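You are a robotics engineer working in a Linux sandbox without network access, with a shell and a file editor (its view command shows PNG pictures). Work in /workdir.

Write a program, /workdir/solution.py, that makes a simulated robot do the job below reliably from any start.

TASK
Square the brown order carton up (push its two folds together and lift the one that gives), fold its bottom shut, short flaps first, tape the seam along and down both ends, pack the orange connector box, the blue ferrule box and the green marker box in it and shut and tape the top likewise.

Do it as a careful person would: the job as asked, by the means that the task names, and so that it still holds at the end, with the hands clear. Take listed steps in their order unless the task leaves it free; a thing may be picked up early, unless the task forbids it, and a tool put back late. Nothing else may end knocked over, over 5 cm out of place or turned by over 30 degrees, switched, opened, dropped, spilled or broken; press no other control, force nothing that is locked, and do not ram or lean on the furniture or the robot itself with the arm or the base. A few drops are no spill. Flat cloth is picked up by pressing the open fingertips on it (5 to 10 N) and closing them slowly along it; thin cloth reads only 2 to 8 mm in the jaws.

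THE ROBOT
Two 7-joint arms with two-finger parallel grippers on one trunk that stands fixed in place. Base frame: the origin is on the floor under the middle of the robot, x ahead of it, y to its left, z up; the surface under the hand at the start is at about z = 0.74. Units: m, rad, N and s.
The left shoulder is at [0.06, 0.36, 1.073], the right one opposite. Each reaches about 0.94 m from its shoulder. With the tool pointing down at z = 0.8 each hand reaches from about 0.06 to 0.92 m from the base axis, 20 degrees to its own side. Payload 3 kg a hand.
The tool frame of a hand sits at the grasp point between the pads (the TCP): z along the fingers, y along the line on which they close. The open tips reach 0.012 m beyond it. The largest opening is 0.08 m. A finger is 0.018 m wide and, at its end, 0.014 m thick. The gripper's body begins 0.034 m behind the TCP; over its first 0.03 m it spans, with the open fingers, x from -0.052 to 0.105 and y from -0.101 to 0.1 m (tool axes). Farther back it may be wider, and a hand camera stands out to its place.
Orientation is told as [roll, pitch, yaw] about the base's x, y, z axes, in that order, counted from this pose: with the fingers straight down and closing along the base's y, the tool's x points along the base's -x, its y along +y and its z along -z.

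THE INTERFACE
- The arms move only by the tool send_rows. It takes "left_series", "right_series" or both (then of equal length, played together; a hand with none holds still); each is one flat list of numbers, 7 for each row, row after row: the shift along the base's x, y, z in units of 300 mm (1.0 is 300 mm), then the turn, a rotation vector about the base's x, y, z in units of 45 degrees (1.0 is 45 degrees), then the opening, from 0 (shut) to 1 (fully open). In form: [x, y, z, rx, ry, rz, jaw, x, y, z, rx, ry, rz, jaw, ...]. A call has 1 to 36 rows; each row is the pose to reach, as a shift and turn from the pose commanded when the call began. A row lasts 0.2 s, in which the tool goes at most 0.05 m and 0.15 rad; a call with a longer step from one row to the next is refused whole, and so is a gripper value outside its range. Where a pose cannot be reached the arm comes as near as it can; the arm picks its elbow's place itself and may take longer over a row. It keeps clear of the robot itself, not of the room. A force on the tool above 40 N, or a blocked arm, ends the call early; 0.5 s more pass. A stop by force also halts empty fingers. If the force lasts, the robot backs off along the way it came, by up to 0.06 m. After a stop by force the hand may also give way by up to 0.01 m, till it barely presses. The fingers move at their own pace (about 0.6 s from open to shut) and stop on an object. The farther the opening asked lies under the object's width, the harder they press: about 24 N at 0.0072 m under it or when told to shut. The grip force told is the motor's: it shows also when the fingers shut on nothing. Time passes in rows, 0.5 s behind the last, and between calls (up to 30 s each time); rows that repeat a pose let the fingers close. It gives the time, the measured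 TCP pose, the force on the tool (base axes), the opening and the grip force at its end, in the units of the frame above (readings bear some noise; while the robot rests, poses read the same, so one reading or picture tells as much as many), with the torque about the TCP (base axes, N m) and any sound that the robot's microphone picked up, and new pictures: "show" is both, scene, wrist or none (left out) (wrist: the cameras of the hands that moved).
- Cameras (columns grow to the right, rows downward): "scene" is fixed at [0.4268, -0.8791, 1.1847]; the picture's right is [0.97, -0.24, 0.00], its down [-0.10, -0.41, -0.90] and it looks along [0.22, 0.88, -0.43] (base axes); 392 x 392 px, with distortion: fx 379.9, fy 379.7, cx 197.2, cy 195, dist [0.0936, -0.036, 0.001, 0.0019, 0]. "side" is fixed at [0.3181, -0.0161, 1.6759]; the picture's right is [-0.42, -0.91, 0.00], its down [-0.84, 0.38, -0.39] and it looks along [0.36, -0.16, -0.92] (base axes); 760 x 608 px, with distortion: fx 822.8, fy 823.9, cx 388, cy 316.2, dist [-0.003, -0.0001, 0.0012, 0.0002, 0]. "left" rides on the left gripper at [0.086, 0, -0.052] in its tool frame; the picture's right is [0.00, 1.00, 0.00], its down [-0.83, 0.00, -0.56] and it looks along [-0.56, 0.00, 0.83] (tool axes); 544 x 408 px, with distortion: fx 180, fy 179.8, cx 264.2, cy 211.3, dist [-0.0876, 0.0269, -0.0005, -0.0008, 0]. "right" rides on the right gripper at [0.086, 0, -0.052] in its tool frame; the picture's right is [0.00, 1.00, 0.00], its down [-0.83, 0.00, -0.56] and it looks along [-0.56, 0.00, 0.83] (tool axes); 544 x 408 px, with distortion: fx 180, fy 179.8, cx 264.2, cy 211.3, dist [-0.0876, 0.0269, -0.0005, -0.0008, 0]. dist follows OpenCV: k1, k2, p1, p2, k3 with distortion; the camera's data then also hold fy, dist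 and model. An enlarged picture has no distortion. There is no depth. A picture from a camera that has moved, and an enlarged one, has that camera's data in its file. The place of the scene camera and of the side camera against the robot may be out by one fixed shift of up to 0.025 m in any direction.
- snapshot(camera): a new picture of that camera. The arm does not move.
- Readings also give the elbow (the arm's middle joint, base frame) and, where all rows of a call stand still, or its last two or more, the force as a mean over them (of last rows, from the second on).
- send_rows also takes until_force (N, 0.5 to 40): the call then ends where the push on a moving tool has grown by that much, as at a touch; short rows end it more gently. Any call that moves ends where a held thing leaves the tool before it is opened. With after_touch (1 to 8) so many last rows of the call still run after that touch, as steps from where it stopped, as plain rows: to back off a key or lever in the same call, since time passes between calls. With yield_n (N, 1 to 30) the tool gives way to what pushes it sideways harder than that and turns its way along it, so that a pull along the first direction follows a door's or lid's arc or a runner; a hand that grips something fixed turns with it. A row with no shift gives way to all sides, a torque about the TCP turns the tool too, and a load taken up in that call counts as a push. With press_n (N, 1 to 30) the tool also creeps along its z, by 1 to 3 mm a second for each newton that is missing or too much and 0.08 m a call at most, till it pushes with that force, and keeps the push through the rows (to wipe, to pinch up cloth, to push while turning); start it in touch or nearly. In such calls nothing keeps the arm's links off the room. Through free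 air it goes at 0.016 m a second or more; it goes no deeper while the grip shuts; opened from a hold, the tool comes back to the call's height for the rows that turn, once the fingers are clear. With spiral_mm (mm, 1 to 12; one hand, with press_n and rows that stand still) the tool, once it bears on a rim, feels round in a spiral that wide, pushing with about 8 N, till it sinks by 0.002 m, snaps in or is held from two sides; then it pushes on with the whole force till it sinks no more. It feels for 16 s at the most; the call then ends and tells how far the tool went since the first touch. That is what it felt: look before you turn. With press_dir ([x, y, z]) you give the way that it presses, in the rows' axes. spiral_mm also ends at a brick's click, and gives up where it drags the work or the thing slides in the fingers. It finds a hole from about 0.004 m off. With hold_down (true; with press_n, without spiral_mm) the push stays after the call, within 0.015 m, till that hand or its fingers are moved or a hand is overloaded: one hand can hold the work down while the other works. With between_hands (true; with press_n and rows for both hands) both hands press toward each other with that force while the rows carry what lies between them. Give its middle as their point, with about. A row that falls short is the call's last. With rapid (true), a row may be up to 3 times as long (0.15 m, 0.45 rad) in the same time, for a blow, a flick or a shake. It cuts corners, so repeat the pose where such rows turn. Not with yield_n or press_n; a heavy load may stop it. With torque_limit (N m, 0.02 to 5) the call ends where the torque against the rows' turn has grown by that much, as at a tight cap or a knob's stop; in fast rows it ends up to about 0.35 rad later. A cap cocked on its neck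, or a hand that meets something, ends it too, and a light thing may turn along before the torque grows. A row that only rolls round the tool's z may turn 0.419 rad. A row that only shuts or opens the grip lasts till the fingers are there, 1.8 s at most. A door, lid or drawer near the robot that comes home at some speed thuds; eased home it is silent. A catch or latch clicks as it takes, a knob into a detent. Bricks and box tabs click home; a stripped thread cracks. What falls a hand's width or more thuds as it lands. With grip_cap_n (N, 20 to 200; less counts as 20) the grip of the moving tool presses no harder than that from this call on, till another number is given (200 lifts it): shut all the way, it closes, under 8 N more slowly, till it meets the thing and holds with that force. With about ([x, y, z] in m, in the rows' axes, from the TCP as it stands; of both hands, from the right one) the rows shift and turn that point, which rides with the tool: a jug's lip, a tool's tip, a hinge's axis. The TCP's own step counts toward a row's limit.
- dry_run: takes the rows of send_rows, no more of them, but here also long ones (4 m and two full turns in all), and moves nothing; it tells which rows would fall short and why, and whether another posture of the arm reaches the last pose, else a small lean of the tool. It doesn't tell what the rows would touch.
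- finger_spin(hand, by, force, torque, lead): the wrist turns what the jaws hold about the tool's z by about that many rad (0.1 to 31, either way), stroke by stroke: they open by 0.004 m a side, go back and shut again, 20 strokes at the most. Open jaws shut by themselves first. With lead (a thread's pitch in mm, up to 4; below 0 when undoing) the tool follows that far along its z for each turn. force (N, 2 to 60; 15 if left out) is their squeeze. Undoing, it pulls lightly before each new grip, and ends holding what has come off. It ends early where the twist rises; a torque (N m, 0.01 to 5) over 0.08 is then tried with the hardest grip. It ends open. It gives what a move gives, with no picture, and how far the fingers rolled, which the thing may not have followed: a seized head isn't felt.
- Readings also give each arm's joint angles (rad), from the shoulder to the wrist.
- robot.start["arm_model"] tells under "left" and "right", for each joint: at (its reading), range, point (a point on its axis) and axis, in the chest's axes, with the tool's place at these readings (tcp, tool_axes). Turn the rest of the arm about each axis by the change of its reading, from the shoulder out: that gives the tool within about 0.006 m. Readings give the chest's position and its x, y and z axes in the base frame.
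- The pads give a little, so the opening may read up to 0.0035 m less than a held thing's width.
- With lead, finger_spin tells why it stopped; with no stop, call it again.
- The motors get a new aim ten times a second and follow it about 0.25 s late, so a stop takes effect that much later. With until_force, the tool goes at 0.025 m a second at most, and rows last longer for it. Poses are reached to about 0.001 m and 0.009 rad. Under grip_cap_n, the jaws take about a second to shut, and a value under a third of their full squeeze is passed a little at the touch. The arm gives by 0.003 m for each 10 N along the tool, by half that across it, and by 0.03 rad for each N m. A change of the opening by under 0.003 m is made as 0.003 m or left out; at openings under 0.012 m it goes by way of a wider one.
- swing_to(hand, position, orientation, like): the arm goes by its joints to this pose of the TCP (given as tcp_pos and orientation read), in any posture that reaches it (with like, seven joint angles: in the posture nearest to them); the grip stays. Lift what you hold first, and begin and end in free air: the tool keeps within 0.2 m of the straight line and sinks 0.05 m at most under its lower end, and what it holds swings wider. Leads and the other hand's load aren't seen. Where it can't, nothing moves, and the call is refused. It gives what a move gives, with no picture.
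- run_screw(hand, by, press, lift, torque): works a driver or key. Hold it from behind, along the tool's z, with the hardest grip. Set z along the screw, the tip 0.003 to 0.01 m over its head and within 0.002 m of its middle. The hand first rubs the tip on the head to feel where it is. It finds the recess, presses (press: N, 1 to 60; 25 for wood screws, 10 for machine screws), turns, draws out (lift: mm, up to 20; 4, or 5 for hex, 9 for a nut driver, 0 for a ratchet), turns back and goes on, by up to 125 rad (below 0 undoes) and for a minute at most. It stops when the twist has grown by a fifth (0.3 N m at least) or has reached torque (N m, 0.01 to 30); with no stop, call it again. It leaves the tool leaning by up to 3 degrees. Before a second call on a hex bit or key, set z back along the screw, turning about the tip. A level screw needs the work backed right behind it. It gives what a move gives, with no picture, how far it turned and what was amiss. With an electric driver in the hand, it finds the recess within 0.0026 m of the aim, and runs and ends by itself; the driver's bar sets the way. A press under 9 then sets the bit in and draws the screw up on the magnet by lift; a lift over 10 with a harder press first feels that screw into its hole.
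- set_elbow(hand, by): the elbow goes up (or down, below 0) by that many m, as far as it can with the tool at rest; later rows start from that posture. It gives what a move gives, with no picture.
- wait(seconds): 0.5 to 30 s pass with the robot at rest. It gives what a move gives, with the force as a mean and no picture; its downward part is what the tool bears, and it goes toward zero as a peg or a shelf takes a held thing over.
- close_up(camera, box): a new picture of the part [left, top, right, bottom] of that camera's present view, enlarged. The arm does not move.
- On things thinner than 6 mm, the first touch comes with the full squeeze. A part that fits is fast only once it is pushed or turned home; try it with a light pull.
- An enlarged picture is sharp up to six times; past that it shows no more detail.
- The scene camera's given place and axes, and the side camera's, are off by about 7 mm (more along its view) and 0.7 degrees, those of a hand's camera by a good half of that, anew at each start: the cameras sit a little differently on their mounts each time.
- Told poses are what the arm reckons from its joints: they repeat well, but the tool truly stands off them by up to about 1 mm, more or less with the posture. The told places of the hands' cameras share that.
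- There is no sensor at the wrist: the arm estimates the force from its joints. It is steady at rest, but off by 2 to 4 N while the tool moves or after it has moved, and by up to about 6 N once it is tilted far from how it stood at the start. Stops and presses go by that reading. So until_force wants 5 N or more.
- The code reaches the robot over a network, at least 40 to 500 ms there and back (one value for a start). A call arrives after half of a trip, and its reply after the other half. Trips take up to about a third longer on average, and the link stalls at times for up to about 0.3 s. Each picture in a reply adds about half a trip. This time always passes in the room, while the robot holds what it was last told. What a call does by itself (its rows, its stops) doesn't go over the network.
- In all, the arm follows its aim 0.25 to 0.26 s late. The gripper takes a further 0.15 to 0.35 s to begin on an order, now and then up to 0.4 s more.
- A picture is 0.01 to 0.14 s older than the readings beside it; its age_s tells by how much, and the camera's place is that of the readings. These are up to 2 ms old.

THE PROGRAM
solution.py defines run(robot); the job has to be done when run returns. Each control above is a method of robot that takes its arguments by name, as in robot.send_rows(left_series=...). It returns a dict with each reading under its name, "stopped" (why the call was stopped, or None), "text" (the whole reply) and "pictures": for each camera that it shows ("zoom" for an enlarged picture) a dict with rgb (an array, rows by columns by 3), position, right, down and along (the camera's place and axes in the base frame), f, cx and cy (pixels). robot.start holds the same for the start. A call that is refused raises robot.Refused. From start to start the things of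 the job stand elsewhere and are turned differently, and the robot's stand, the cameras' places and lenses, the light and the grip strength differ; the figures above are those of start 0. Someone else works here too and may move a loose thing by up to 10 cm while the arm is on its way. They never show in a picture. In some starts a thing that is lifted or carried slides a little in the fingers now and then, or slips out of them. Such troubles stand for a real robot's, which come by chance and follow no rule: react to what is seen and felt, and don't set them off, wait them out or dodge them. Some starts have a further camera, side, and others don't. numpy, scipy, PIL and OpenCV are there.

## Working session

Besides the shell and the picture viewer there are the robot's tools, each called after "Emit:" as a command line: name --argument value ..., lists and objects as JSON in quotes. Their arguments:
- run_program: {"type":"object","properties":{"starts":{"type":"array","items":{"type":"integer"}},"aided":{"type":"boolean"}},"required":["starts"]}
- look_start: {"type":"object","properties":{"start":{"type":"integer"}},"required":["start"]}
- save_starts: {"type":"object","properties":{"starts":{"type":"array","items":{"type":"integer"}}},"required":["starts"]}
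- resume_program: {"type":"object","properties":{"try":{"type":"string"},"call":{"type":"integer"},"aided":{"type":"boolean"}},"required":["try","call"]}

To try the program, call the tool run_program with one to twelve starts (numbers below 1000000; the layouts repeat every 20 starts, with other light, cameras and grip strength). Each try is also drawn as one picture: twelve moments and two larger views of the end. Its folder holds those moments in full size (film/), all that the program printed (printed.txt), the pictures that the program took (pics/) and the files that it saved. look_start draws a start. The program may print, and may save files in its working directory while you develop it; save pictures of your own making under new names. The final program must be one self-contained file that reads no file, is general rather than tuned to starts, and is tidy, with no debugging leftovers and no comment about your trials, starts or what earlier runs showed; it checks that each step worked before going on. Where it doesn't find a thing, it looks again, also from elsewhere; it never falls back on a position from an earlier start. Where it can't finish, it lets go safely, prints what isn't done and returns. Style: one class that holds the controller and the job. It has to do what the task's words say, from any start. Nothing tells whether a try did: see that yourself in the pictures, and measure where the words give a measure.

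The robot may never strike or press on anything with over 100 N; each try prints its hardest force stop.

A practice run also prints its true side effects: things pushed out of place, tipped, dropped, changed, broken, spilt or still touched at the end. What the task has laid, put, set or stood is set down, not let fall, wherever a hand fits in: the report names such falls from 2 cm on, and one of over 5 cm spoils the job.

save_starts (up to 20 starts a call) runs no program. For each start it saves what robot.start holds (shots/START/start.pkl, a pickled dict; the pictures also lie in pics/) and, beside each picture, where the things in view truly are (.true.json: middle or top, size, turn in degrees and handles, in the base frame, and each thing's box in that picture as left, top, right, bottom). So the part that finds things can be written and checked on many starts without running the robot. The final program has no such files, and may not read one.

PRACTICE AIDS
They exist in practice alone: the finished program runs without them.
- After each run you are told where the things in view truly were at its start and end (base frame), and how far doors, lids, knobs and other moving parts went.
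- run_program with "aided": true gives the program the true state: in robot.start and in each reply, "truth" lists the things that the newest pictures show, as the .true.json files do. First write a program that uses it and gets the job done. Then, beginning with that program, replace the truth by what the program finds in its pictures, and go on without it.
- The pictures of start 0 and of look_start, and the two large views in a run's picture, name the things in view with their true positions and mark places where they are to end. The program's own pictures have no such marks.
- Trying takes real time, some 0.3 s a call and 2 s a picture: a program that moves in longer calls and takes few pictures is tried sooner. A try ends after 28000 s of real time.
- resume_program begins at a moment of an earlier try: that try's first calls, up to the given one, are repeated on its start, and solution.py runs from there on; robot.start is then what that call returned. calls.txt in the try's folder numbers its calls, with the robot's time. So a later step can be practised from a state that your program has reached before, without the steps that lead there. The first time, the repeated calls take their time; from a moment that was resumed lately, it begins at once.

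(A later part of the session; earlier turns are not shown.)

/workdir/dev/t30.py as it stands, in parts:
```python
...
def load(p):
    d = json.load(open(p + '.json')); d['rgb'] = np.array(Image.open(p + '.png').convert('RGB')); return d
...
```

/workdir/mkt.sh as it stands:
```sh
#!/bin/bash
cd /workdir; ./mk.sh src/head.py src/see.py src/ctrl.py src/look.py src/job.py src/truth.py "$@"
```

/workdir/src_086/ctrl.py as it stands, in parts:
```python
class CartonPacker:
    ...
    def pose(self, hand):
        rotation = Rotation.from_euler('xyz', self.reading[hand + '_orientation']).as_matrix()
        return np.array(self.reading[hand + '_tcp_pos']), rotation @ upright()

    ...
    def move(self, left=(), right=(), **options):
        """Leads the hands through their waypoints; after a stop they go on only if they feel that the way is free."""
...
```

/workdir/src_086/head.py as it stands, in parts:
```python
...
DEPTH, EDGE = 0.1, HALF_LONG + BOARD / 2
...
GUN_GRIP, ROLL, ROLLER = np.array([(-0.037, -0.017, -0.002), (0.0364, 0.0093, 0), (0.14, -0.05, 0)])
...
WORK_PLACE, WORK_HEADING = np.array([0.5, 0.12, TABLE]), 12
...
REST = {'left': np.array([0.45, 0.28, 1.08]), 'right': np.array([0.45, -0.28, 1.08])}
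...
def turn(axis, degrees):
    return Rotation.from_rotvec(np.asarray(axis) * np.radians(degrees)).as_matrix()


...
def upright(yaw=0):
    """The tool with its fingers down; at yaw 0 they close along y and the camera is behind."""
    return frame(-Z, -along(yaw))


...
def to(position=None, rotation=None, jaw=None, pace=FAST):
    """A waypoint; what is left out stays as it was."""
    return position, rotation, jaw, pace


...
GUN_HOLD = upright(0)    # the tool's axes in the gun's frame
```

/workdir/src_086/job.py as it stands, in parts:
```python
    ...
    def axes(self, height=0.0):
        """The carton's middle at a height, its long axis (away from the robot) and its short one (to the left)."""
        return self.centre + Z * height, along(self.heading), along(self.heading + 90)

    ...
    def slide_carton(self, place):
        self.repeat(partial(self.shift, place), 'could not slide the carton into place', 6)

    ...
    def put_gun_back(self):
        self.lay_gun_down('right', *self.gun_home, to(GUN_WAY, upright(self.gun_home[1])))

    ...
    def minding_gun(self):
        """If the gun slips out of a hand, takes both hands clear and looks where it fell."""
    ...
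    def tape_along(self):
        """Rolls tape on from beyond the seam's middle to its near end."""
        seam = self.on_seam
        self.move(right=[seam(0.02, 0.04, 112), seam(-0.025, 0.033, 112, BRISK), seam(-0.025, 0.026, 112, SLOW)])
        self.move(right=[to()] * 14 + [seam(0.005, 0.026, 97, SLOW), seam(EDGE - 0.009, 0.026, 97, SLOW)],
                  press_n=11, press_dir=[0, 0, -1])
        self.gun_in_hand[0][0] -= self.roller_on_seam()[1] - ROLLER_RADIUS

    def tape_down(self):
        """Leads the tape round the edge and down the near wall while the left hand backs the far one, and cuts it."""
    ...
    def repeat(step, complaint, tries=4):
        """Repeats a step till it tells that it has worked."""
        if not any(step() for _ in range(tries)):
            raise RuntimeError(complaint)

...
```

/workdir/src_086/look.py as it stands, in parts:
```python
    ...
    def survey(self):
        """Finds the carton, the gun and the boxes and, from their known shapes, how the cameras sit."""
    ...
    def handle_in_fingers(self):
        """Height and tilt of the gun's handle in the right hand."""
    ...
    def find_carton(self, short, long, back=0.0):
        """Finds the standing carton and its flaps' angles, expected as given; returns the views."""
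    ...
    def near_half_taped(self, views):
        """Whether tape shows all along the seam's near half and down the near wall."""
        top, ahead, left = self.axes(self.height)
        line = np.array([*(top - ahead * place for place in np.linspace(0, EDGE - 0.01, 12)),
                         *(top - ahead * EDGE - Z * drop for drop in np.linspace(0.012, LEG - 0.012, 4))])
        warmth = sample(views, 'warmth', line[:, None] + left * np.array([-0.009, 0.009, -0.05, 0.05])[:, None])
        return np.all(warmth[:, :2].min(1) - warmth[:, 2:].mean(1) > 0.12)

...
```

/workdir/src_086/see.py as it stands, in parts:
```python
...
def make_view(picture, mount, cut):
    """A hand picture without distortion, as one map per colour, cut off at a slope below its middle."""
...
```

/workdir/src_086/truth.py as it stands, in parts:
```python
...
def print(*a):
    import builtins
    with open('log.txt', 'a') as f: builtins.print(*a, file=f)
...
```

```bash
cd /workdir; cat src/look.py; sed -n 283,316p src/job.py; cat runs/089_start190/printed.txt; sed -n 270,310p runs/089_start190/calls.txt; ls runs/089_start190 runs/089_start190/pics | tail -30; cat dev/r161.py
```

```text
    # ---------------------------------------------------------------- looking

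    def look(self, *hands, cut=0.22):
        """Views of the hands' cameras; the usual cut leaves out the rows that show the fingers."""
        return [make_view(self.robot.snapshot(camera=hand)['pictures'][hand], self.mounts[hand], cut) for hand in hands]

    def overlook(self, centre, height, spread=0.17):
        """Brings the hands to either side above a place and returns their views of it."""
        self.move(*([to(centre + (-0.05, side * spread, height), leaning(X, 10), 1)] for side in (1, -1)))
        self.adopt_pose(HANDS)
        self.untwist(*HANDS)
        return self.look(*HANDS)

    def survey(self):
        """Finds the carton, the gun and the boxes and, from their known shapes, how the cameras sit."""
        def scene(*numbers):
            mounts, poses = np.reshape(numbers[:12], (2, 6)), np.reshape(numbers[12:], (-1, 3))
            parts = [part for model, pose in zip(models, poses) for part in placed(model, *pose)]
            return [(dict(view, mount=mounts[index % 2]), parts) for index, view in enumerate(views)]

        models, views = [flat_model(), gun_model(self.gun_lie), *(box_model(*box) for box in BOXES.items())], []
        for x, spread in ((0.47, 0.27), (0.58, 0.33), (0.38, 0.2)):
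            views += self.overlook(np.array([x, -0.07, TABLE]), 0.36, spread)
            self.move([to(np.array([x + 0.03, spread - 0.07, 1.02]), upright(-90))],
                      [to(np.array([x + 0.03, -spread - 0.09, 1.06]), upright(90))])
            views += self.look(*HANDS)
            found = [locate_flat(views, (0.5, -0.1), 0.35), locate(views, models[1], RIGHT_SIDE, 0.3),
                     *(locate(views, model, LEFT_SIDE, 0.33) for model in models[2:])]
            if min(match for _, match in found) > 0.2:
                break
        else:
            raise RuntimeError('could not find the carton, the tape gun and all three boxes')
        numbers, _ = adjust(scene, np.concatenate([np.zeros(12), *(pose for pose, _ in found)]),
                            MOUNT_SPREADS * 2 + SPREADS * len(found), (10, 8, 6, 5, 5))
        self.mounts = dict(zip(HANDS, numbers[:12].reshape(2, 6)))
        (self.centre, self.heading), self.gun, *boxes = map(on_table, numbers[12:].reshape(-1, 3))
        self.boxes = dict(zip(BOXES, boxes))

    def seek(self, hand, models, around, ignored=()):
        """Which of some models lies near a place, and how; looks again from higher up and from all sides."""
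        for place in (None, (-0.06, 0), (0.12, 0), (-0.06, 0.12), (-0.06, -0.12), (-0.2, 0)):
            if place:
                self.move(**{hand: [to(over(self.aim[hand][0], 0.34), jaw=1),
                                    to(np.clip(around + (*place, 0.34), *OUTLOOK[hand]), upright())]})
            view, = self.look(hand)
            for colour, mask in draw(view, ignored).items():
                view[colour] *= 1 - mask
            for reach in (0.13, 0.3):
                found = {key: locate([view], parts, around, reach) for key, parts in models.items()}
                best = max(found, key=lambda key: found[key][1])
                if found[best][1] > 0.5:
                    return best, on_table(found[best][0])
        raise RuntimeError('lost sight of what the %s hand was to take' % hand)

    def find_box(self, name):
        """Finds a box, which may have tipped onto its side."""
        length, width, height = BOXES[name]
        models = {size: box_model(name, size) for size in ((length, width, height), (length, height, width))}
        self.sizes[name], self.boxes[name] = self.seek('left', models, self.boxes[name][0])

    def box_between_fingers(self, name):
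        centre, heading = self.boxes[name]
        (x, y, *_), match = fit(self.look('left'), partial(placed, box_model(name, self.sizes[name])),
                                (*centre[:2], heading, 0), (*SPREADS, 0.003))
        return match > 0.3 and np.hypot(x - centre[0], y - centre[1]) < 0.008

    def find_gun(self, hand):
        """Finds the gun however it lies; the tape on the seam has the colour of its roll and is left out."""
        seam = placed([('orange', block((-0.13, -0.04, 0), (0.13, 0.04, 0)))], *self.centre[:2], self.heading, self.height)
        self.gun_lie, self.gun = self.seek(hand, {lie: gun_model(lie) for lie in GUN_LIES}, self.gun[0], seam)

    def handle_in_fingers(self):
        """Height and tilt of the gun's handle in the right hand."""
        position, rotation = self.pose('right')
        x, _, z = ((handle_points(*self.look('right', cut=0.7)) - position) @ rotation).T
        if len(x) < 100:    # it has swung too near the camera to be seen
            return np.array([0.01, 16])
        slope, height = theilslopes(-z, x, method='joint')[:2]
        return np.array([height, np.degrees(np.arctan(slope))])

    def find_flat_carton(self):
        """Looks at the flat carton from both sides, from higher up if need be."""
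        for height, reach in ((0.23, 0.13), (0.36, 0.35)):
            self.move(*([to(self.centre + (0, side * 0.17, height), leaning(-side * Y, 15), 1)] for side in (1, -1)))
            self.adopt_pose(HANDS)
            self.untwist(*HANDS)
            pose, match = locate_flat(self.look(*HANDS), self.centre, reach)
            if match > 0.35:
                self.centre, self.heading = on_table(pose)
                return
        raise RuntimeError('lost sight of the flat carton')

    def fit_carton(self, views, model, guess, spreads):
        """Fits a model near the carton's last place, then farther off; returns its own numbers if it is there."""
        for off in product((0, -0.06, 0.06), (0, -0.06, 0.06), (0, -30, 30)):
            numbers, match = fit(views, lambda x, y, heading, *own: placed(model(*own), x, y, heading),
                                 (*np.add((*self.centre[:2], self.heading), off), *guess), SPREADS + spreads)
            if match > 0.65:
                self.centre, self.heading = on_table(numbers[:3])
                return numbers[3:]
        return None

    def find_carton(self, short, long, back=0.0):
        """Finds the standing carton and its flaps' angles, expected as given; returns the views."""
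        def misfit(side, angle):
            flaps = np.where(np.arange(4) == side, angle, self.flaps)
            parts = placed(carton_model(self.height, self.skew, *flaps), *self.centre[:2], self.heading)
            return sum(abs(draw(view, parts)['card'] - view['card']).sum() for view in views) + 8 * abs(angle - self.flaps[side])

        for rise, flaps in ((0.17, (short, long) * 2), (0.22, (short, long) * 2), (0.17, self.flaps)):
            views = self.overlook(self.centre - X * back, self.height + rise + 0.06 * (long < 90))
            found = self.fit_carton(views, partial(carton_model, self.height), (0, *flaps), (8, 3, 3, 3, 3))
            if found is not None:
                self.skew, self.flaps = found[0], found[1:]
                self.flaps = np.array([min((self.flaps[side], *range(-60, 91, 10)), key=partial(misfit, side)) for side in range(4)])
                return views
        raise RuntimeError('the carton is not as it should be')

    def near_half_taped(self, views):
        """Whether tape shows all along the seam's near half and down the near wall."""
        top, ahead, left = self.axes(self.height)
        line = np.array([*(top - ahead * place for place in np.linspace(0, EDGE - 0.01, 12)),
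                         *(top - ahead * EDGE - Z * drop for drop in np.linspace(0.012, LEG - 0.012, 4))])
        warmth = sample(views, 'warmth', line[:, None] + left * np.array([-0.009, 0.009, -0.05, 0.05])[:, None])
        return np.all(warmth[:, :2].min(1) - warmth[:, 2:].mean(1) > 0.12)

    def boxes_inside(self, views):
        """The boxes whose colour shows in the carton's opening."""
        opening = placed([('opening', block((-0.1, -0.07, self.height), (0.1, 0.07, self.height)))], *self.centre[:2], self.heading)
        return {name for name in BOXES
                if sum((draw(view, opening)['opening'] * view[name.split()[0]]).sum() for view in views) > 60}
        self.press_long_flaps()

    # ---------------------------------------------------------------- packing

    def pack_box(self, name, lean, place, height):
        """Sets a box on the carton's floor; the hand leans to clear the end walls."""
        floor, ahead, left = self.axes()
        offset = self.boxes[name][0] - floor
        if abs(offset @ ahead) < HALF_LONG and abs(offset @ left) < HALF_SHORT:
            print('the %s slipped out of the fingers into the carton' % name)
            return True
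        grip, held = self.pick_box(name, 17)
        goal = floor + ahead * place + left * 0.005 + Z * (height + self.sizes[name][2] - BOXES[name][2])
        hold = turn(left, -lean) @ leaning(left, held, 1)
        return self.carry_box(name, [
            to(grip + Z * 0.05), to(over(grip, 0.21)), to(goal + Z * 0.16, hold), to(goal + Z * 0.03),
            to(goal + Z * 0.01, pace=SLOW), to(goal, pace=CREEP), *[to(jaw=self.sizes[name][1] / OPENING + 0.11)] * 5,
            to(goal - hold[:, 2] * 0.02, pace=EASY), to(goal + Z * 0.2)])

    def pack(self):
        self.spread_top()
        self.move(right=[to(REST['right'], upright())])
        for name, *setting in PACKING:
            self.repeat(partial(self.pack_box, name, *setting), 'could not pack the ' + name)
        missing = set(BOXES) - self.boxes_inside(self.find_carton(-44, -44))
        if missing:
            raise RuntimeError('not in the carton: ' + ', '.join(missing))

    # ---------------------------------------------------------------- the tape gun

    def gun_grip(self):
        """Where the fingers take the gun as it lies, and the same point in the gun's frame."""
        (centre, heading), grip = self.gun, np.array(GUN_LIES[self.gun_lie][-1])
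        return centre + turn(Z, heading) @ grip + Z * GUN_HALF_WIDTH, grip
Stopped: lost sight of what the right hand was to take. Not done: tape the top.
270 664.1 s send_rows
271 664.2 s snapshot
272 668.4 s send_rows
273 668.5 s snapshot
274 670.5 s send_rows
275 676.7 s send_rows
276 684.5 s send_rows
277 688.6 s send_rows
278 689.5 s send_rows
279 695.4 s send_rows
280 697.0 s send_rows
281 697.9 s send_rows
282 698.7 s send_rows
283 699.9 s send_rows
284 700.8 s send_rows
285 702.2 s send_rows
286 703.2 s send_rows
287 705.2 s send_rows
288 706.5 s send_rows
289 706.6 s snapshot
290 709.1 s send_rows
291 709.2 s snapshot
292 711.8 s send_rows
293 711.9 s snapshot
294 714.9 s send_rows
295 715.0 s snapshot
296 717.8 s send_rows
297 717.9 s snapshot
298 720.8 s send_rows
299 720.9 s snapshot
300 724.3 s send_rows
292_right.json
292_right.png
298_left.json
298_left.png
299_right.json
299_right.png
304_left.json
304_left.png
305_right.json
305_right.png
310_right.json
310_right.png
315_right.json
315_right.png
317_right.json
317_right.png
319_right.json
319_right.png
336_right.json
336_right.png
338_right.json
338_right.png
340_right.json
340_right.png
342_right.json
342_right.png
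344_right.json
344_right.png
346_right.json
346_right.png

import json
from PIL import Image
def _load(p):
    d = json.load(open(p + '.json')); d['rgb'] = np.array(Image.open(p + '.png').convert('RGB')); return d
class _Cont(Dev):
    def go(s, folder, names, height):
        pics = iter([_load('/workdir/runs/%s/pics/%s' % (folder, n)) for n in names])
        s.look = lambda *h, **k: [make_view(next(pics), np.zeros(6), .22) for _ in h]
        s.move = s.adopt_pose = s.untwist = lambda *a, **k: None
        s.survey(); del s.look, s.move, s.adopt_pose, s.untwist
        s.gun_home = s.gun; s.centre, s.heading, s.height, s.flaps = WORK_PLACE, 13, height, np.full(4, 90.)
        with s.minding_gun(): raise InterruptedError('right hand')
        s.repeat(s.gun_is_home, 'could not put the tape gun back', 10)
        s.move(right=[to(REST['right'], upright())])
        s.slide_carton(WORK_PLACE)
        s.find_carton(90, 90, back=0.08)
        s.repeat(s.tape_near_half, 'the tape does not stick', 6)
def run(robot):
    _Cont(robot).go('084_start161', ['002_left', '003_right', '005_left', '006_right'], DEPTH + 0.008)
```

```bash
cd /workdir; cat src/see.py; cat runs/089_start189/calls.txt | head -70; cat runs/089_start189/printed.txt
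```

```text
# -------------------------------------------------------------------- shape models
# A model is a list of convex parts, each a colour and its corner points, drawn in that order.

def block(low, high):
    return np.array(list(product(*zip(low, high))), float)


def disc(centre, radius, half_height):
    return np.array([centre + along(angle) * radius + Z * height
                     for angle in range(0, 360, 15) for height in (-half_height, half_height)])


def placed(parts, x, y, heading, rise=0.0):
    return [(colour, points @ turn(Z, heading).T + (x, y, TABLE + rise)) for colour, points in parts]


def on_table(pose):
    """x, y and heading as a point on the table and a heading."""
    return over(pose), pose[2]


def box_model(name, size):
    return [(name, block(np.multiply(size, (-0.5, -0.5, 0)), np.multiply(size, (0.5, 0.5, 1))))]


def flat_model():
    """The flat carton; the fold that gives lies along +x and a little off the table."""
    length, width = FLAT_HALF
    return [('card', np.vstack([block((-length + 0.001, -width, 0.003), (-length + 0.001, width, 0.005)),
                                block((SLOT, -width, 0.006), (length, width, 0.0125))]))]


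def sleeve_model(angle):
    """The carton lying on a long wall, with its end walls at an angle to the table."""
    wall = turn(Y, -angle) @ X * HALF_SHORT
    floor = block((-EDGE, -FLAT_HALF[1], wall[2] + 0.003), (EDGE, FLAT_HALF[1], wall[2] + 0.003))
    return [('card', np.vstack([floor - wall, floor + wall]))]


def carton_model(height, skew, *flaps):
    """The standing carton; its upper flaps (far, left, near, right) are folded in by the given angles."""
    long, short = X * HALF_LONG, along(90 + skew) * (HALF_SHORT + 0.001)
    rim = np.array([long - short, long + short, short - long, -long - short]) + Z * (height - BOARD)
    parts = [('card', np.vstack([rim, rim * (1, 1, 0)]))]
    for side, angle in enumerate(flaps):
        ends = rim[[side, (side + 1) % 4]] - Z * (BOARD, 0)[side % 2]
        crease = (ends[1] - ends[0]) / np.linalg.norm(ends[1] - ends[0])
        hinge = ends + np.outer((0.005, -0.005), crease)
        parts.append(('card', np.vstack([on_flap(hinge, np.cross(Z, crease), angle, radius, gap)
                                         for radius in (0, FLAP) for gap in (-0.001, 0.001)])))
    return parts


def gun_model(lie):
    """What shows of the gun's handle, roll, hub and side plate as it lies on the table."""
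    twist, pitch, rise, _ = GUN_LIES[lie]
    parts, roll = [('blue', block((-0.154, -0.028, -0.014), (-0.026, -0.006, 0.014)))], disc(ROLL, 0.0515, 0.024)
    if 'edge' in lie:
        parts.append(('orange', np.vstack([roll, disc(ROLLER, ROLLER_RADIUS, 0.024)])))
    else:
        parts += [('orange', roll), ('blue', disc(ROLL + turn(X, twist) @ Z * 0.025, 0.0365, 0.002))]
    if lie == 'wrong face':
        plate = np.array([(-0.04, 0.025, 0), (0.066, 0.025, 0), (0.153, -0.053, 0), (-0.04, -0.031, 0)])
        parts.append(('pale', plate - Z * 0.027))
    return [(colour, points @ (turn(Y, pitch) @ turn(X, twist)).T + Z * rise) for colour, points in parts]


# -------------------------------------------------------------------- fitting models to pictures

def make_view(picture, mount, cut):
    """A hand picture without distortion, as one map per colour, cut off at a slope below its middle."""
    def above(values, level, width):
        return np.clip(0.5 + (values - level) / width, 0, 1)

    lens = np.array([[picture['f'], 0, picture['cx']], [0, picture['fy'], picture['cy']], [0, 0, 1]])
    white = np.median(picture['rgb'][-24:, 200:-200], axis=(0, 1))    # the gripper's body
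    rgb = cv2.undistort(picture['rgb'], lens, np.array(picture['dist'], float)) * (white[1] / white)
    red, green, blue = np.log(rgb[:int(picture['cy'] + cut * picture['f'])] + 8).astype(np.float32).transpose(2, 0, 1)
    warmth = red - blue
    maps = {'orange': above(warmth, 0.85, 0.3), 'blue': above(-warmth, 0.3, 0.3),
            'green': above(green - np.maximum(red, blue), 0.15, 0.15)}
    maps['card'] = above(warmth, 0.3, 0.3) - above(warmth, 1.2, 0.3) / 2
    maps['pale'] = above(blue - np.percentile(blue, 30), 0.45, 0.3) * above(-warmth, -0.35, 0.2)
    for name in BOXES:
        own = maps[name.split()[0]]
        whole = np.minimum(own + maps['pale'] * cv2.dilate(own, np.ones((25, 25))), 1)
        maps[name] = cv2.morphologyEx(whole, cv2.MORPH_CLOSE, np.ones((5, 5)))
    return dict(maps, warmth=warmth, light=green, lens=lens, mount=mount, position=np.array(picture['position']),
                axes=np.array([picture[key] for key in ('right', 'down', 'along')]))


def project(view, points):
    """The pixels of points; `mount` is the shift and turn by which the camera sits off its told place."""
    local = (points - view['position']) @ view['axes'].T - view['mount'][:3]
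    pixels = (local + np.cross(view['mount'][3:], local)) @ view['lens'].T
    return pixels[..., :2] / np.maximum(pixels[..., 2:], 0.005)


def read(image, pixels):
    """An image's values at an array of pixels; nan outside it."""
    return cv2.remap(image.astype(np.float32), pixels.astype(np.float32), None, cv2.INTER_LINEAR, borderValue=np.nan)


def sample(views, colour, points):
    """The mean of a map at an array of points in space, over the views that show them; nan where none does."""
    values = np.array([read(view[colour], project(view, points)) for view in views])
    count = np.isfinite(values).sum(0)
    return np.nansum(values, 0) / np.where(count, count, np.nan)


def draw(view, parts):
    """One mask for each colour of a model."""
    masks = {colour: np.zeros(view['light'].shape, np.uint8) for colour, _ in parts}
    for colour, points in parts:
        outline = cv2.convexHull(np.round(project(view, points) * 16).astype(np.int32))
        for other, mask in masks.items():
            cv2.fillConvexPoly(mask, outline, int(other == colour), shift=4)
    return masks


def match_outline(view, parts, reach):
    """Pairs points on a model's outlines with edges of their colour that lie within reach (pixels).

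    Returns how many points are in view, and a function that tells how far a changed model misses the edges.
    """
    masks, offsets = draw(view, parts), np.arange(-reach - 2, reach + 3)
    pairs, in_view = [], 0
    for number, (colour, corners) in enumerate(parts):
        pixels = project(view, corners)
        ring = cv2.convexHull(pixels.astype(np.float32), returnPoints=False)[:, 0]
        sides = pixels[np.roll(ring, -1)] - pixels[ring]
        lengths = np.linalg.norm(sides, axis=1) + 1e-9
        counts = np.clip(lengths / 3, 1, 150).astype(int)
        part = np.concatenate([(np.arange(count) + 0.5) / count for count in counts])[:, None]
        start, end = (np.eye(len(corners))[np.repeat(ends, counts)] for ends in (ring, np.roll(ring, -1)))
        blends, normals = start + (end - start) * part, np.repeat(sides[:, ::-1] * (1, -1) / lengths[:, None], counts, 0)
        spots = project(view, blends @ corners)
        lines = spots[:, None] + normals[:, None] * offsets[:, None]
        drawn, seen = read(masks[colour], lines), read(view[colour], lines)
        visible = drawn[:, reach] - drawn[:, reach + 4] > 0.7
        drops, middles = np.nan_to_num(seen[:, :-4] - seen[:, 4:]).clip(0), offsets[2:-2]
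        best = middles[(drops * (1 - 0.4 * (middles / reach) ** 2)).argmax(1)]
        drops *= abs(middles - best[:, None]) <= 3
        good = visible & (drops.max(1) > 0.55)
        edges = (spots[good] * normals[good]).sum(1) + drops[good] @ middles / drops[good].sum(1)
        pairs.append((number, blends[good], normals[good], edges))
        in_view += visible.sum()
    return in_view, lambda view, parts: np.concatenate([
        (project(view, blends @ parts[number][1]) * normals).sum(1) - edges for number, blends, normals, edges in pairs])


def adjust(scene, start, spreads, reaches):
    """Changes the numbers that make a scene, a list of views with their models, till the outlines match.

    The spreads tell how far each number may be expected to be off. Returns the numbers, and the share
    of the outlines that then lies on edges.
    """
    def miss(numbers):
        return np.concatenate([match(*seen) for match, seen in zip(matches, scene(*numbers))])

    numbers, spreads = np.array(start, float), np.array(spreads)
    for reach in reaches:
        in_view, matches = zip(*(match_outline(*seen, reach) for seen in scene(*numbers)))
        misses = miss(numbers)
        slopes = np.array([miss(numbers + step) - misses for step in np.diag(spreads) / 100]) * 100
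        weighted = slopes * 0.1 / (1 + (misses * 4 / reach) ** 2)
        numbers -= spreads * np.linalg.solve(weighted @ slopes.T + np.eye(len(spreads)),
                                             weighted @ misses + (numbers - start) / spreads)
    return numbers, np.sum(abs(miss(numbers)) < 2.5) / max(sum(in_view), 20)


def fit(views, model, start, spreads, reaches=(24, 24, 16, 12, 8, 6, 5, 5)):
    return adjust(lambda *numbers: product(views, [model(*numbers)]), start, spreads, reaches)


def search(views, parts, around, reach):
    """The place and heading, within reach of a point, at which a model's plan covers its colours best."""
    cell, heights = 0.004, {colour: TABLE + points[:, 2].mean() for colour, points in parts}
    half = int(max(np.linalg.norm(points[:, :2], axis=1).max() for _, points in parts) / cell) + 1
    offsets = np.arange(-int(reach / cell) - half, int(reach / cell) + half + 1) * cell
    grid = np.dstack(np.broadcast_arrays(around[0] + offsets, around[1] + offsets[:, None], 0))
    plans = {colour: np.nan_to_num(2 * sample(views, colour, grid + Z * height) - 1, nan=-0.3).astype(np.float32)
             for colour, height in heights.items()}
    above = dict(light=np.zeros((2 * half + 1,) * 2), position=-Z * 100, axes=np.eye(3), mount=np.zeros(6),
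                 lens=np.array([[100 / cell, 0, half], [0, 100 / cell, half], [0, 0, 1]]))
    found = []
    for heading in range(-180, 180, 4):
        score = sum(cv2.matchTemplate(plans[colour], mask.astype(np.float32), cv2.TM_CCORR)
                    for colour, mask in draw(above, placed(parts, 0, 0, heading)).items())
        row, column = np.unravel_index(score.argmax(), score.shape)
        found.append((score.max(), *grid[row + half, column + half, :2], heading))
    return max(found)[1:]


def locate(views, parts, around, reach):
    """Finds a rigid thing on the table: its x, y and heading, and how well it fits as far as it is in view."""
    pose, match = fit(views, partial(placed, parts), search(views, parts, around, reach), SPREADS)
    middles = np.array([[corners.mean(0) for _, corners in placed(parts, *pose)]])
    return pose, match * np.isfinite(sample(views, 'light', middles)).mean()


def locate_flat(views, around, reach):
    """Finds the flat carton; the dark slots between its flaps tell which way round it lies."""
    def darkness(heading):
        lines = np.array([[(SLOT + off, side * out, 0.0125) for off in np.linspace(-0.012, 0.012, 13)]
                          for side in (1, -1) for out in np.linspace(0.065, 0.115, 6)])
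        light = np.array([sample([view], 'light', placed([(None, lines)], x, y, heading)[0][1]) for view in views])
        depth = np.median(light, -1) - light.min(-1)
        return np.nansum(depth) / max(np.isfinite(depth).sum(), 1)

    (x, y, heading), _ = locate(views, flat_model(), around, reach)
    heading = max(heading, heading + 180, key=darkness)
    return fit(views, partial(placed, flat_model()), (x, y, wrap(heading)), SPREADS, (6, 5, 5))


def handle_points(view):
    """Points along the top of the handle that the hand holds; its width in a row tells how far off it is."""
    (focal, _, middle), (_, _, level) = view['lens'][:2]
    column, lit = int(middle), view['light'] > 3.3
    blue = lit & (view['warmth'] < np.median(view['warmth'][lit[:, column], column]) + 0.3)
    blue = binary_closing(blue, np.ones((1, 25))) & lit[:, [column]]
    depths = focal * HANDLE_WIDTH / np.maximum(blue[:, column:].argmin(1) + blue[:, column - 1::-1].argmin(1), 1)
    local = [(0, depth * (row - level) / focal, depth) for row, depth in enumerate(depths) if 0.026 < depth < 0.07]
    return view['position'] + (np.reshape(local, (-1, 3)) + view['mount'][:3]) @ view['axes']
1 2.4 s send_rows
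2 2.6 s snapshot
3 2.9 s snapshot
4 6.8 s send_rows
5 7.0 s snapshot
6 7.2 s snapshot
7 10.5 s send_rows
8 10.8 s snapshot
9 11.9 s send_rows
10 14.2 s send_rows
11 14.3 s snapshot
12 16.4 s send_rows
13 20.7 s send_rows
14 23.9 s send_rows
15 24.1 s snapshot
16 25.8 s send_rows
17 28.0 s send_rows
18 28.1 s snapshot
19 29.7 s send_rows
20 30.8 s send_rows
21 31.0 s snapshot
22 32.4 s send_rows
23 32.5 s snapshot
24 34.2 s send_rows
25 35.9 s send_rows
26 37.3 s send_rows
27 38.3 s send_rows
28 38.5 s snapshot
29 40.2 s send_rows
30 41.8 s send_rows
31 43.0 s send_rows
32 44.1 s send_rows
33 44.3 s snapshot
34 46.0 s send_rows
35 47.5 s send_rows
36 48.8 s send_rows
37 49.9 s send_rows
38 50.1 s snapshot
39 51.4 s send_rows
40 53.0 s send_rows
41 54.2 s send_rows
42 58.1 s send_rows
Stopped: could not take the blue ferrule box. Not done: square the carton up, fold the bottom, tape the bottom, turn the carton over, pack the boxes, fold the top, tape the top.
```

```bash
cd /workdir; cat src/truth.py mk.sh; ls runs/089_start190 runs/089_start190/pics | tr '\n' ' '; sed -n 225,290p runs/089_start190/calls.txt | tr '\n' ';'; cat runs/089_start190/pics/319_right.json
```

```text
import os, sys, pickle, time
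np.set_printoptions(precision=4, suppress=True, linewidth=170)
MOCK = '/mock/' in os.getcwd()
def print(*a):
    import builtins
    with open('log.txt', 'a') as f: builtins.print(*a, file=f)
def where():
    f = sys._getframe(2); out = []
    while f and len(out) < 2:
        n = f.f_code.co_name
        if n not in ('move', 'move_both', 'carry', 'send', 'run', '<listcomp>', '<genexpr>', 'repeat', 'reach', 'look'): out.append(n)
        f = f.f_back
    return '<'.join(out)
class Dev(CartonPacker):
    """Logging only."""
    def __init__(s, robot):
        s.truth = {}; s.k = 0; s.t0 = time.time(); os.makedirs('views', exist_ok=True)
        super().__init__(robot); s.note(robot.start)
    def note(s, r):
        for t in r.get('truth') or []: s.truth[t['name'].replace('brown order ', '')] = dict(t, n=s.robot.i)
        return r
    def send(s, series, **kw):
        aim = dict(s.aim); s.robot.label = where()
        try: super().send(series, **kw)
        finally:
            r = s.note(s.reading); o = '#%d t%.0f %s' % (s.robot.i, r['t'], where())
            for h in series:
                e = (s.pose(h)[0] - aim[h][0]) * 1000
                o += ' |%s p%s' % (h[0], np.round(s.pose(h)[0], 3))
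                if np.abs(e).max() > 1.2 and 'between_hands' not in kw: o += ' e%s' % np.round(e, 1)
                if np.abs(r[h + '_contact_force']).max() > 4.5: o += ' F%s' % np.round(r[h + '_contact_force'], 0)
                if r[h + '_grasp_force'] > 5: o += ' w%.1f g%.0f M%s' % (r[h + '_grip_width'] * 1000, r[h + '_grasp_force'], np.round(r[h + '_moment'], 1))
            print(o, *[l[:150] for l in r['text'].split('\n') if l.startswith('heard') or 'out of reach' in l], (r['stopped'] or '')[:110])
    def look(s, *hands, cut=.22):
        if MOCK: return [s.robot.snapshot(camera=h) for h in hands]
        pics = [s.note(s.robot.snapshot(camera=h))['pictures'][h] for h in hands]; s.k += 1; kind = where().replace('overlook<', '').split('<')[0]
        state = {k: getattr(s, k) for k in ('centre', 'heading', 'height', 'flaps', 'gun', 'boxes', 'sizes', 'mounts', 'gun_lie')}
        pickle.dump((kind, pics, dict(state, hands=hands), s.truth, s.reading), open('views/%03d_%s.pkl' % (s.k, kind), 'wb'))
        return [make_view(p, s.mounts[h], cut) for p, h in zip(pics, hands)]
    def off(s, name, pose, period=360):
        t = s.truth.get(name)
        if not t: return '%s %.0f' % (np.round(pose[0][:2], 3), pose[1])
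        return 'err %s %.1f z%.3f tilt%.0f age%d' % (np.round((pose[0][:2] - t['centre'][:2]) * 1000, 1), wrap(pose[1] - t['yaw'], period), t['centre'][2], t['tilt'], s.robot.i - t['n'])
    def true_flat(s):
        t = s.truth['carton back wall']; p = np.array([*t['centre'][:2], TABLE]); a = t['axis']; yaw = np.degrees(np.arctan2(a[0], -a[1]))
        return p - along(yaw) * .08, yaw
    def flat_off(s):
        if 'carton back wall' not in s.truth: return '%s %.0f' % (np.round(s.centre[:2], 3), s.heading)
        c, h = s.true_flat(); return 'err %s %.1f' % (np.round((s.centre - c)[:2] * 1000, 1), wrap(s.heading - h))
    def survey(s):
        t = time.process_time(); super().survey()
        print('    V%d survey cpu%.1f flat' % (s.k, time.process_time() - t), s.flat_off(), 'gun', s.off('blue tape gun', s.gun), *(s.off(n, s.boxes[n], 180) for n in BOXES), *(np.round(m * 1000) for m in s.mounts.values()))
    def find_box(s, name):
        super().find_box(name); print('    V%d' % s.k, name, s.off(name, s.boxes[name], 180), s.sizes[name] if s.sizes[name] != BOXES[name] else '')
    def box_between_fingers(s, name):
        r = super().box_between_fingers(name); print('    V%d between' % s.k, r, s.off(name, s.boxes[name], 180)); return r
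    def find_gun(s, hand):
        super().find_gun(hand); print('    V%d gun side' % s.k, s.gun_lie, np.round(s.gun[0][:2], 3), round(s.gun[1]), s.off('blue tape gun', s.gun))
    def handle_in_fingers(s):
        r = super().handle_in_fingers(); print('    V%d handle %.1f mm %.1f deg' % (s.k, r[0] * 1000, r[1])); return r
    def find_flat_carton(s):
        super().find_flat_carton(); print('    V%d flat' % s.k, np.round(s.centre[:2], 3), '%.1f' % s.heading, s.flat_off())
    def carton_off(s, g):
        o = '%s %.1f d%s %.1f' % (np.round(s.centre[:2], 3), s.heading, np.round((s.centre - g[0])[:2] * 1000), wrap(s.heading - g[1]))
        W = ['carton %s wall' % k for k in ('left', 'right')]
        if all(k in s.truth for k in W):
            l, r = (np.array(s.truth[k]['centre']) for k in W); h = np.degrees(np.arctan2(*(r - l)[1::-1]))
            o += ' err%s %.1f age%d' % (np.round((s.centre - (l + r) / 2)[:2] * 1000, 1), wrap(s.heading - h, 180), s.robot.i - min(s.truth[k]['n'] for k in W))
        return o
    def fit_carton(s, views, model, guess, spreads):
        g = s.centre, s.heading; t = time.process_time(); r = super().fit_carton(views, model, guess, spreads)
        print('    V%d carton' % s.k, s.carton_off(g), None if r is None else np.round(r), 'cpu%.1f' % (time.process_time() - t)); return r
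    def find_carton(s, *a, **kw):
        r = super().find_carton(*a, **kw)
        print('       flaps', np.round(s.flaps), ' '.join('%s=%.0f' % (''.join(w[0] if w != 'back' else 'k' for w in n.split()[1:]), t['now']) for n, t in sorted(s.truth.items()) if 'now' in t)); return r
    def near_half_taped(s, views):
        r = super().near_half_taped(views); print('    V%d taped' % s.k, r)
        if not MOCK: s.robot.snapshot(camera='scene')
        return r
    def boxes_inside(s, views):
        r = super().boxes_inside(views); print('    V%d inside' % s.k, r); return r
class Blind(Dev):
    """For the kinematic mock: believes its guesses."""
    def survey(s):
        global locate, locate_flat, adjust, fit, sample
        s.truth.setdefault('blue tape gun', dict(centre=[.55, -.52, .77], yaw=15, tilt=0, n=0))
        s.truth.setdefault('carton back wall', dict(centre=[.574, .005, .74], axis=[-.17, -.99, 0], n=0))
        c, h = s.true_flat(); poses = [(*c[:2], h), *((*s.truth[n]['centre'][:2], s.truth[n]['yaw']) for n in ('blue tape gun', *BOXES))]
        W = int(os.environ.get('WORST', 0)); it = iter([(p, 0) for p in poses] * 2 * W + [(p, 1) for p in poses])
        locate = locate_flat = lambda *a: next(it); adjust = lambda scene, start, *a: (start, 1)
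        super().survey()
        def locate(views, parts, around, reach):
            gun = parts[0][0] == 'blue'; s.miss = getattr(s, 'miss', 0) + 1
            if W and s.miss % 60 in range(1, 21 if gun else 9): return (0, 0, 0), 0
            if gun: return (*s.gun[0][:2], s.gun[1]), 0.8 + 0.1 * np.allclose(parts[0][1], gun_model(list(GUN_LIES)[getattr(s, 'flip', 0)])[0][1])
            return (*around[:2], s.boxes[parts[0][0]][1]), 1
        def locate_flat(views, around, reach): return (*s.centre[:2], s.heading), float(reach > .2 or not W)
        def fit(views, model, start, *a): return np.array(start, float), 1
    def find_carton(s, short, long, back=0.0):
        s.flaps = np.array((short, long) * 2)
        for rise in (0.17, 0.22)[:1 + int(os.environ.get('WORST', 0))]: v = s.overlook(s.centre - X * back, s.height + rise + 0.06 * (long < 90))
        return v
    def handle_in_fingers(s): s.look('right'); s.nh = getattr(s, 'nh', 0) + 1; return np.array([0, float(os.environ.get('TIP', 0)) * (s.nh % 4 == 2)])
    def near_half_taped(s, views): return True
    def boxes_inside(s, views): return set(BOXES)
    def tape_down(s):
        super().tape_down()
        if os.environ.get('DROP'):
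            x, y, h, f = eval(os.environ['DROP']); s.fell = np.array([x, y, TABLE]), h; s.flip = f; s.robot.rb.r['right_grip_width'] = 0; raise InterruptedError('right hand')
    def find_gun(s, hand):
        if getattr(s, 'fell', None): s.gun, s.fell = s.fell, None
        super().find_gun(hand)
    def pass_gun(s):
        super().pass_gun(); s.flip = 0
    def lay_gun_down(s, *a, tilt=0):
        super().lay_gun_down(*a, tilt=tilt)
        if tilt: s.flip = 1
def run(robot):
    (Blind if MOCK else Dev)(robot).run()
#!/bin/bash
# usage: [R="'012_start18',13"] mk.sh files...
cd /workdir; (cat "$@"; echo "RESUME=(${R})"; cat dev/replay.py) > solution.py; python3 -m py_compile solution.py
runs/089_start190: calls.txt film film.png pics printed.txt solution.py  runs/089_start190/pics: 000_left.json 000_left.png 000_right.json 000_right.png 000_scene.json 000_scene.png 000_side.json 000_side.png 002_left.json 002_left.png 003_right.json 003_right.png 005_left.json 005_left.png 006_right.json 006_right.png 009_left.json 009_left.png 012_left.json 012_left.png 018_left.json 018_left.png 021_left.json 021_left.png 027_left.json 027_left.png 030_left.json 030_left.png 038_left.json 038_left.png 039_right.json 039_right.png 044_left.json 044_left.png 045_right.json 045_right.png 052_left.json 052_left.png 053_right.json 053_right.png 064_left.json 064_left.png 065_right.json 065_right.png 075_left.json 075_left.png 076_right.json 076_right.png 084_left.json 084_left.png 085_right.json 085_right.png 090_left.json 090_left.png 091_right.json 091_right.png 096_left.json 096_left.png 097_right.json 097_right.png 103_right.json 103_right.png 108_right.json 108_right.png 110_right.json 110_right.png 113_right.json 113_right.png 129_right.json 129_right.png 135_left.json 135_left.png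 136_right.json 136_right.png 142_left.json 142_left.png 143_right.json 143_right.png 148_left.json 148_left.png 149_right.json 149_right.png 155_right.json 155_right.png 159_right.json 159_right.png 162_right.json 162_right.png 164_right.json 164_right.png 179_right.json 179_right.png 186_left.json 186_left.png 187_right.json 187_right.png 198_left.json 198_left.png 199_right.json 199_right.png 203_left.json 203_left.png 204_right.json 204_right.png 209_left.json 209_left.png 210_right.json 210_right.png 214_left.json 214_left.png 217_left.json 217_left.png 221_left.json 221_left.png 224_left.json 224_left.png 229_left.json 229_left.png 232_left.json 232_left.png 238_left.json 238_left.png 239_right.json 239_right.png 244_left.json 244_left.png 245_right.json 245_right.png 252_left.json 252_left.png 253_right.json 253_right.png 256_left.json 256_left.png 257_right.json 257_right.png 263_right.json 263_right.png 267_right.json 267_right.png 269_right.json 269_right.png 271_right.json 271_right.png 286_right.json 286_right.png 291_left.json 291_left.png 292_right.json 292_right.png 298_left.json 298_left.png 299_right.json 299_right.png 304_left.json 304_left.png 305_right.json 305_right.png 310_right.json 310_right.png 315_right.json 315_right.png 317_right.json 317_right.png 319_right.json 319_right.png 336_right.json 336_right.png 338_right.json 338_right.png 340_right.json 340_right.png 342_right.json 342_right.png 344_right.json 344_right.png 346_right.json 346_right.png 225 546.5 s snapshot;226 551.9 s send_rows;227 552.1 s snapshot;228 556.2 s send_rows;229 556.2 s snapshot;230 558.3 s send_rows;231 564.4 s send_rows;232 572.2 s send_rows;233 576.2 s send_rows;234 577.2 s send_rows;235 583.0 s send_rows;236 584.9 s send_rows;237 587.5 s send_rows;238 593.1 s send_rows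;239 594.8 s send_rows;240 597.0 s send_rows;241 598.5 s send_rows;242 598.5 s snapshot;243 601.7 s send_rows;244 606.2 s send_rows;245 607.1 s send_rows;246 609.2 s swing_to;247 609.3 s snapshot;248 609.4 s snapshot;249 617.5 s send_rows;250 619.4 s send_rows;251 623.0 s send_rows;252 625.1 s swing_to;253 625.2 s snapshot;254 625.3 s snapshot;255 633.3 s send_rows;256 635.3 s send_rows;257 639.0 s send_rows;258 640.8 s swing_to;259 640.9 s snapshot;260 641.0 s snapshot;261 642.8 s send_rows;262 647.1 s swing_to;263 649.7 s send_rows;264 651.9 s send_rows;265 652.0 s snapshot;266 654.1 s send_rows;267 656.9 s send_rows;268 658.6 s send_rows;269 658.7 s snapshot;270 664.1 s send_rows;271 664.2 s snapshot;272 668.4 s send_rows;273 668.5 s snapshot;274 670.5 s send_rows;275 676.7 s send_rows;276 684.5 s send_rows;277 688.6 s send_rows;278 689.5 s send_rows;279 695.4 s send_rows;280 697.0 s send_rows;281 697.9 s send_rows;282 698.7 s send_rows;283 699.9 s send_rows;284 700.8 s send_rows;285 702.2 s send_rows;286 703.2 s send_rows;287 705.2 s send_rows;288 706.5 s send_rows;289 706.6 s snapshot;290 709.1 s send_rows;{"position": [0.4228, -0.1045, 1.1465], "right": [0.8766, 0.2215, 0.4273], "down": [0.4803, -0.4604, -0.7466], "along": [0.0314, 0.8597, -0.5099], "f": 180.0, "cx": 264.2, "cy": 211.3, "fy": 179.8, "dist": [-0.0876, 0.0269, -0.0005, -0.0008, 0], "model": "radial", "age_s": 0.037}
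```

```bash
cd /workdir; cat dev/replay.py; cat > dev/r190.py <<'E'

import json
from PIL import Image
def _load(n):
    p = '/workdir/runs/089_start190/pics/' + n
    d = json.load(open(p + '.json')); d['rgb'] = np.array(Image.open(p + '.png').convert('RGB')); return d
class _Cont(Dev):
    def feed(s, *pics):
        it = iter(pics)
        s.look = lambda *h, cut=.22: [make_view(next(it), s.mounts[k], cut) for k in h]
    def go(s):
        s.move = s.adopt_pose = s.untwist = lambda *a, **k: None
        s.feed(*map(_load, ['002_left', '003_right', '005_left', '006_right'])); s.survey()
        s.gun_home = s.gun; s.centre, s.heading, s.height, s.flaps = WORK_PLACE, 13, DEPTH + 0.008, np.full(4, 90.)
        s.feed(*map(_load, ['304_left', '305_right'])); s.find_carton(90, 90)
        a, b = _load('315_right'), _load('319_right'); a.update({k: b[k] for k in ('position', 'right', 'down', 'along')})
        s.feed(a, b); first = s.handle_in_fingers(); rise, tip = s.handle_in_fingers() - first
        s.gun_in_hand = GUN_GRIP - turn(Y, -tip) @ Z * rise, turn(Y, -tip) @ GUN_HOLD
        del s.look, s.move, s.adopt_pose, s.untwist
        top, ahead, _ = s.axes(s.height)
        s.aim = {'left': (top + ahead * 0.098 + Z * 0.008, s.pose('left')[1], 0.6), 'right': (*s.pose('right'), 0)}
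        print(s.reading['text'])
        try:
            with s.minding_gun():
                s.tape_along(); s.tape_down(); s.put_gun_back()
            s.repeat(s.gun_is_home, 'could not put the tape gun back', 10)
            s.move(right=[to(REST['right'], upright())])
            s.slide_carton(WORK_PLACE)
            s.near_half_taped(s.find_carton(90, 90, back=0.08)[1:])
        except s.failures as e:
            print('FAILED', repr(e))
    def send(s, series, **kw):
        try: super().send(series, **kw)
        finally:
            if s.reading['stopped'] or 'out of reach' in s.reading['text']: print('      TEXT', s.reading['text'][:700].replace('\n', ' / '))
def run(robot):
    _Cont(robot).go()
E
./mkt.sh dev/r190.py
```

```text
import os as _os, pickle as _pk, time as _tm
class _Rec:
    """Development only: records every reply; with RESUME it feeds the recorded ones back first."""
    def __init__(s,robot):
        s.rb=robot; s.Refused=robot.Refused; s.i=0; s.upto=0
        _os.makedirs('rep',exist_ok=True)
        if RESUME:
            s.src='/workdir/runs/'+RESUME[0]+'/rep/'; s.upto=RESUME[1]
            s.start=s.old(0)
        else:
            s.start=robot.start; s.put(0,('start',robot.start))
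    def old(s,i):
        f=_os.path.realpath(s.src+'%d.pkl'%i); _os.symlink(f,'rep/%d.pkl'%i)
        s.name,r=_pk.load(open(f,'rb'))
        if isinstance(r,dict) and 'left_tcp_pos' in r: s.rd=r
        return r
    def put(s,i,r): _pk.dump(r,open('rep/%d.pkl'%i,'wb'))
    def __getattr__(s,name):
        def call(**kw):
            s.i+=1
            if s.i<=s.upto:
                r=s.old(s.i)
                if s.name!=name: raise RuntimeError('replay out of step at %d: %s vs %s'%(s.i,s.name,name))
                if s.i==s.upto:
                    print('======== live from here',s.i)
                    if hasattr(type(s.rb),'load'): s.rb.load(s.rd); s.rb.n=s.i
            else:
                try: r=getattr(s.rb,name)(**kw)
                except s.Refused as e: r=('refused',str(e))
                s.put(s.i,(name,r))
            if isinstance(r,tuple): raise s.Refused(r[1])
            return r
        return call
_run=run
def run(robot):
    try: _run(_Rec(robot))
    except Exception:
        import traceback; print('Traceback',traceback.format_exc()[-700:])
```

Emit:
resume_program --try "089_start190" --call 273

```text
start 190: the program ran to its end; ended at 722 s after 26 calls; force stops 0; side effects: none; picture: runs/090_start190/film.png
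truly, at the start (base frame, m): brown order carton middle [0.425, -0.161, 0.742], turned 8.0 degrees; orange connector box middle [0.448, 0.199, 0.76], turned 109.0 degrees; brown order carton inside top [0.431, -0.205, 0.823], turned 8.0 degrees; blue ferrule box middle [0.418, 0.071, 0.758], turned -64.0 degrees; green marker box middle [0.62, 0.143, 0.756], turned -21.0 degrees; brown order carton left bottom flap middle [0.407, -0.252, 0.748], turned to 0.0 degrees (shut 90.0, open 0.0); brown order carton front bottom flap middle [0.437, -0.251, 0.742], turned to 0.0 degrees (shut 90.0, open 0.0); brown order carton left wall middle [0.395, -0.165, 0.748], turned to 2.0 degrees (shut 90.0, open 0.0); brown order carton back top flap middle [0.571, -0.049, 0.751], turned to 0.0 degrees (shut 90.0, open 0.0); brown order carton right top flap middle [0.601, -0.048, 0.745], turned to -0.0 degrees (shut 90.0, open 0.0); brown order carton back bottom flap middle [0.596, -0.23, 0.751], turned to 0.0 degrees (shut 90.0, open 0.0); brown order carton back wall middle [0.583, -0.139, 0.751], turned to 178.0 degrees (shut 90.0, open 0.0); brown order carton left top flap middle [0.383, -0.078, 0.748], turned to 0.0 degrees (shut 90.0, open 0.0); brown order carton front top flap middle [0.412, -0.07, 0.742], turned to 0.0 degrees (shut 90.0, open 0.0); blue tape gun middle [0.417, -0.598, 0.769], turned 2.0 degrees; carton leaflet middle [0.857, -0.126, 0.873], turned -85.0 degrees
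truly, at the end (base frame, m): brown order carton middle [0.488, 0.202, 0.792], turned 14.0 degrees; orange connector box middle [0.508, 0.117, 0.763], turned -74.0 degrees; brown order carton inside top [0.508, 0.123, 0.748], turned 14.0 degrees; blue ferrule box middle [0.577, 0.136, 0.765], turned 104.0 degrees; green marker box middle [0.437, 0.098, 0.763], turned 108.0 degrees; brown order carton right top flap middle [0.581, 0.139, 0.839], turned to 89.8 degrees (shut 90.0, open 0.0); brown order carton right wall middle [0.62, 0.15, 0.792], turned to 87.6 degrees (shut 90.0, open 0.0); brown order carton back top flap middle [0.524, 0.085, 0.843], turned to 90.1 degrees (shut 90.0, open 0.0); brown order carton front top flap middle [0.498, 0.163, 0.843], turned to 90.1 degrees (shut 90.0, open 0.0); brown order carton back wall middle [0.534, 0.045, 0.792], turned to 92.4 degrees (shut 90.0, open 0.0); brown order carton back bottom flap middle [0.524, 0.085, 0.742], turned to 90.0 degrees (shut 90.0, open 0.0); brown order carton front bottom flap middle [0.498, 0.163, 0.742], turned to 90.0 degrees (shut 90.0, open 0.0); brown order carton left top flap middle [0.442, 0.108, 0.839], turned to 89.8 degrees (shut 90.0, open 0.0); brown order carton left bottom flap middle [0.442, 0.108, 0.745], turned to 89.7 degrees (shut 90.0, open 0.0); brown order carton left wall middle [0.403, 0.097, 0.792], turned to 87.6 degrees (shut 90.0, open 0.0); blue tape gun middle [0.361, 0.075, 0.816], turned -114.0 degrees
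truly, parts that move: brown order carton left bottom flap turns from 90 (shut) to 0 (open) degrees: 0 at the start, 0 to 167.2 on the way, 89.7 at the end; brown order carton front bottom flap turns from 90 (shut) to 0 (open) degrees: 0 at the start, -0.1 to 90.3 on the way, 90 at the end; brown order carton left wall turns from 90 (shut) to 0 (open) degrees: 2 at the start, 2 to 89.6 on the way, 87.6 at the end; brown order carton back top flap turns from 90 (shut) to 0 (open) degrees: 0 at the start, -44.2 to 90.3 on the way, 90.1 at the end; brown order carton right top flap turns from 90 (shut) to 0 (open) degrees: -0 at the start, -42.7 to 102.1 on the way, 89.8 at the end; brown order carton back bottom flap turns from 90 (shut) to 0 (open) degrees: 0 at the start, -0.1 to 90.3 on the way, 90 at the end; brown order carton back wall turns from 90 (shut) to 0 (open) degrees: 178 at the start, 90.4 to 178 on the way, 92.4 at the end; brown order carton left top flap turns from 90 (shut) to 0 (open) degrees: 0 at the start, -43.4 to 104.1 on the way, 89.8 at the end
```

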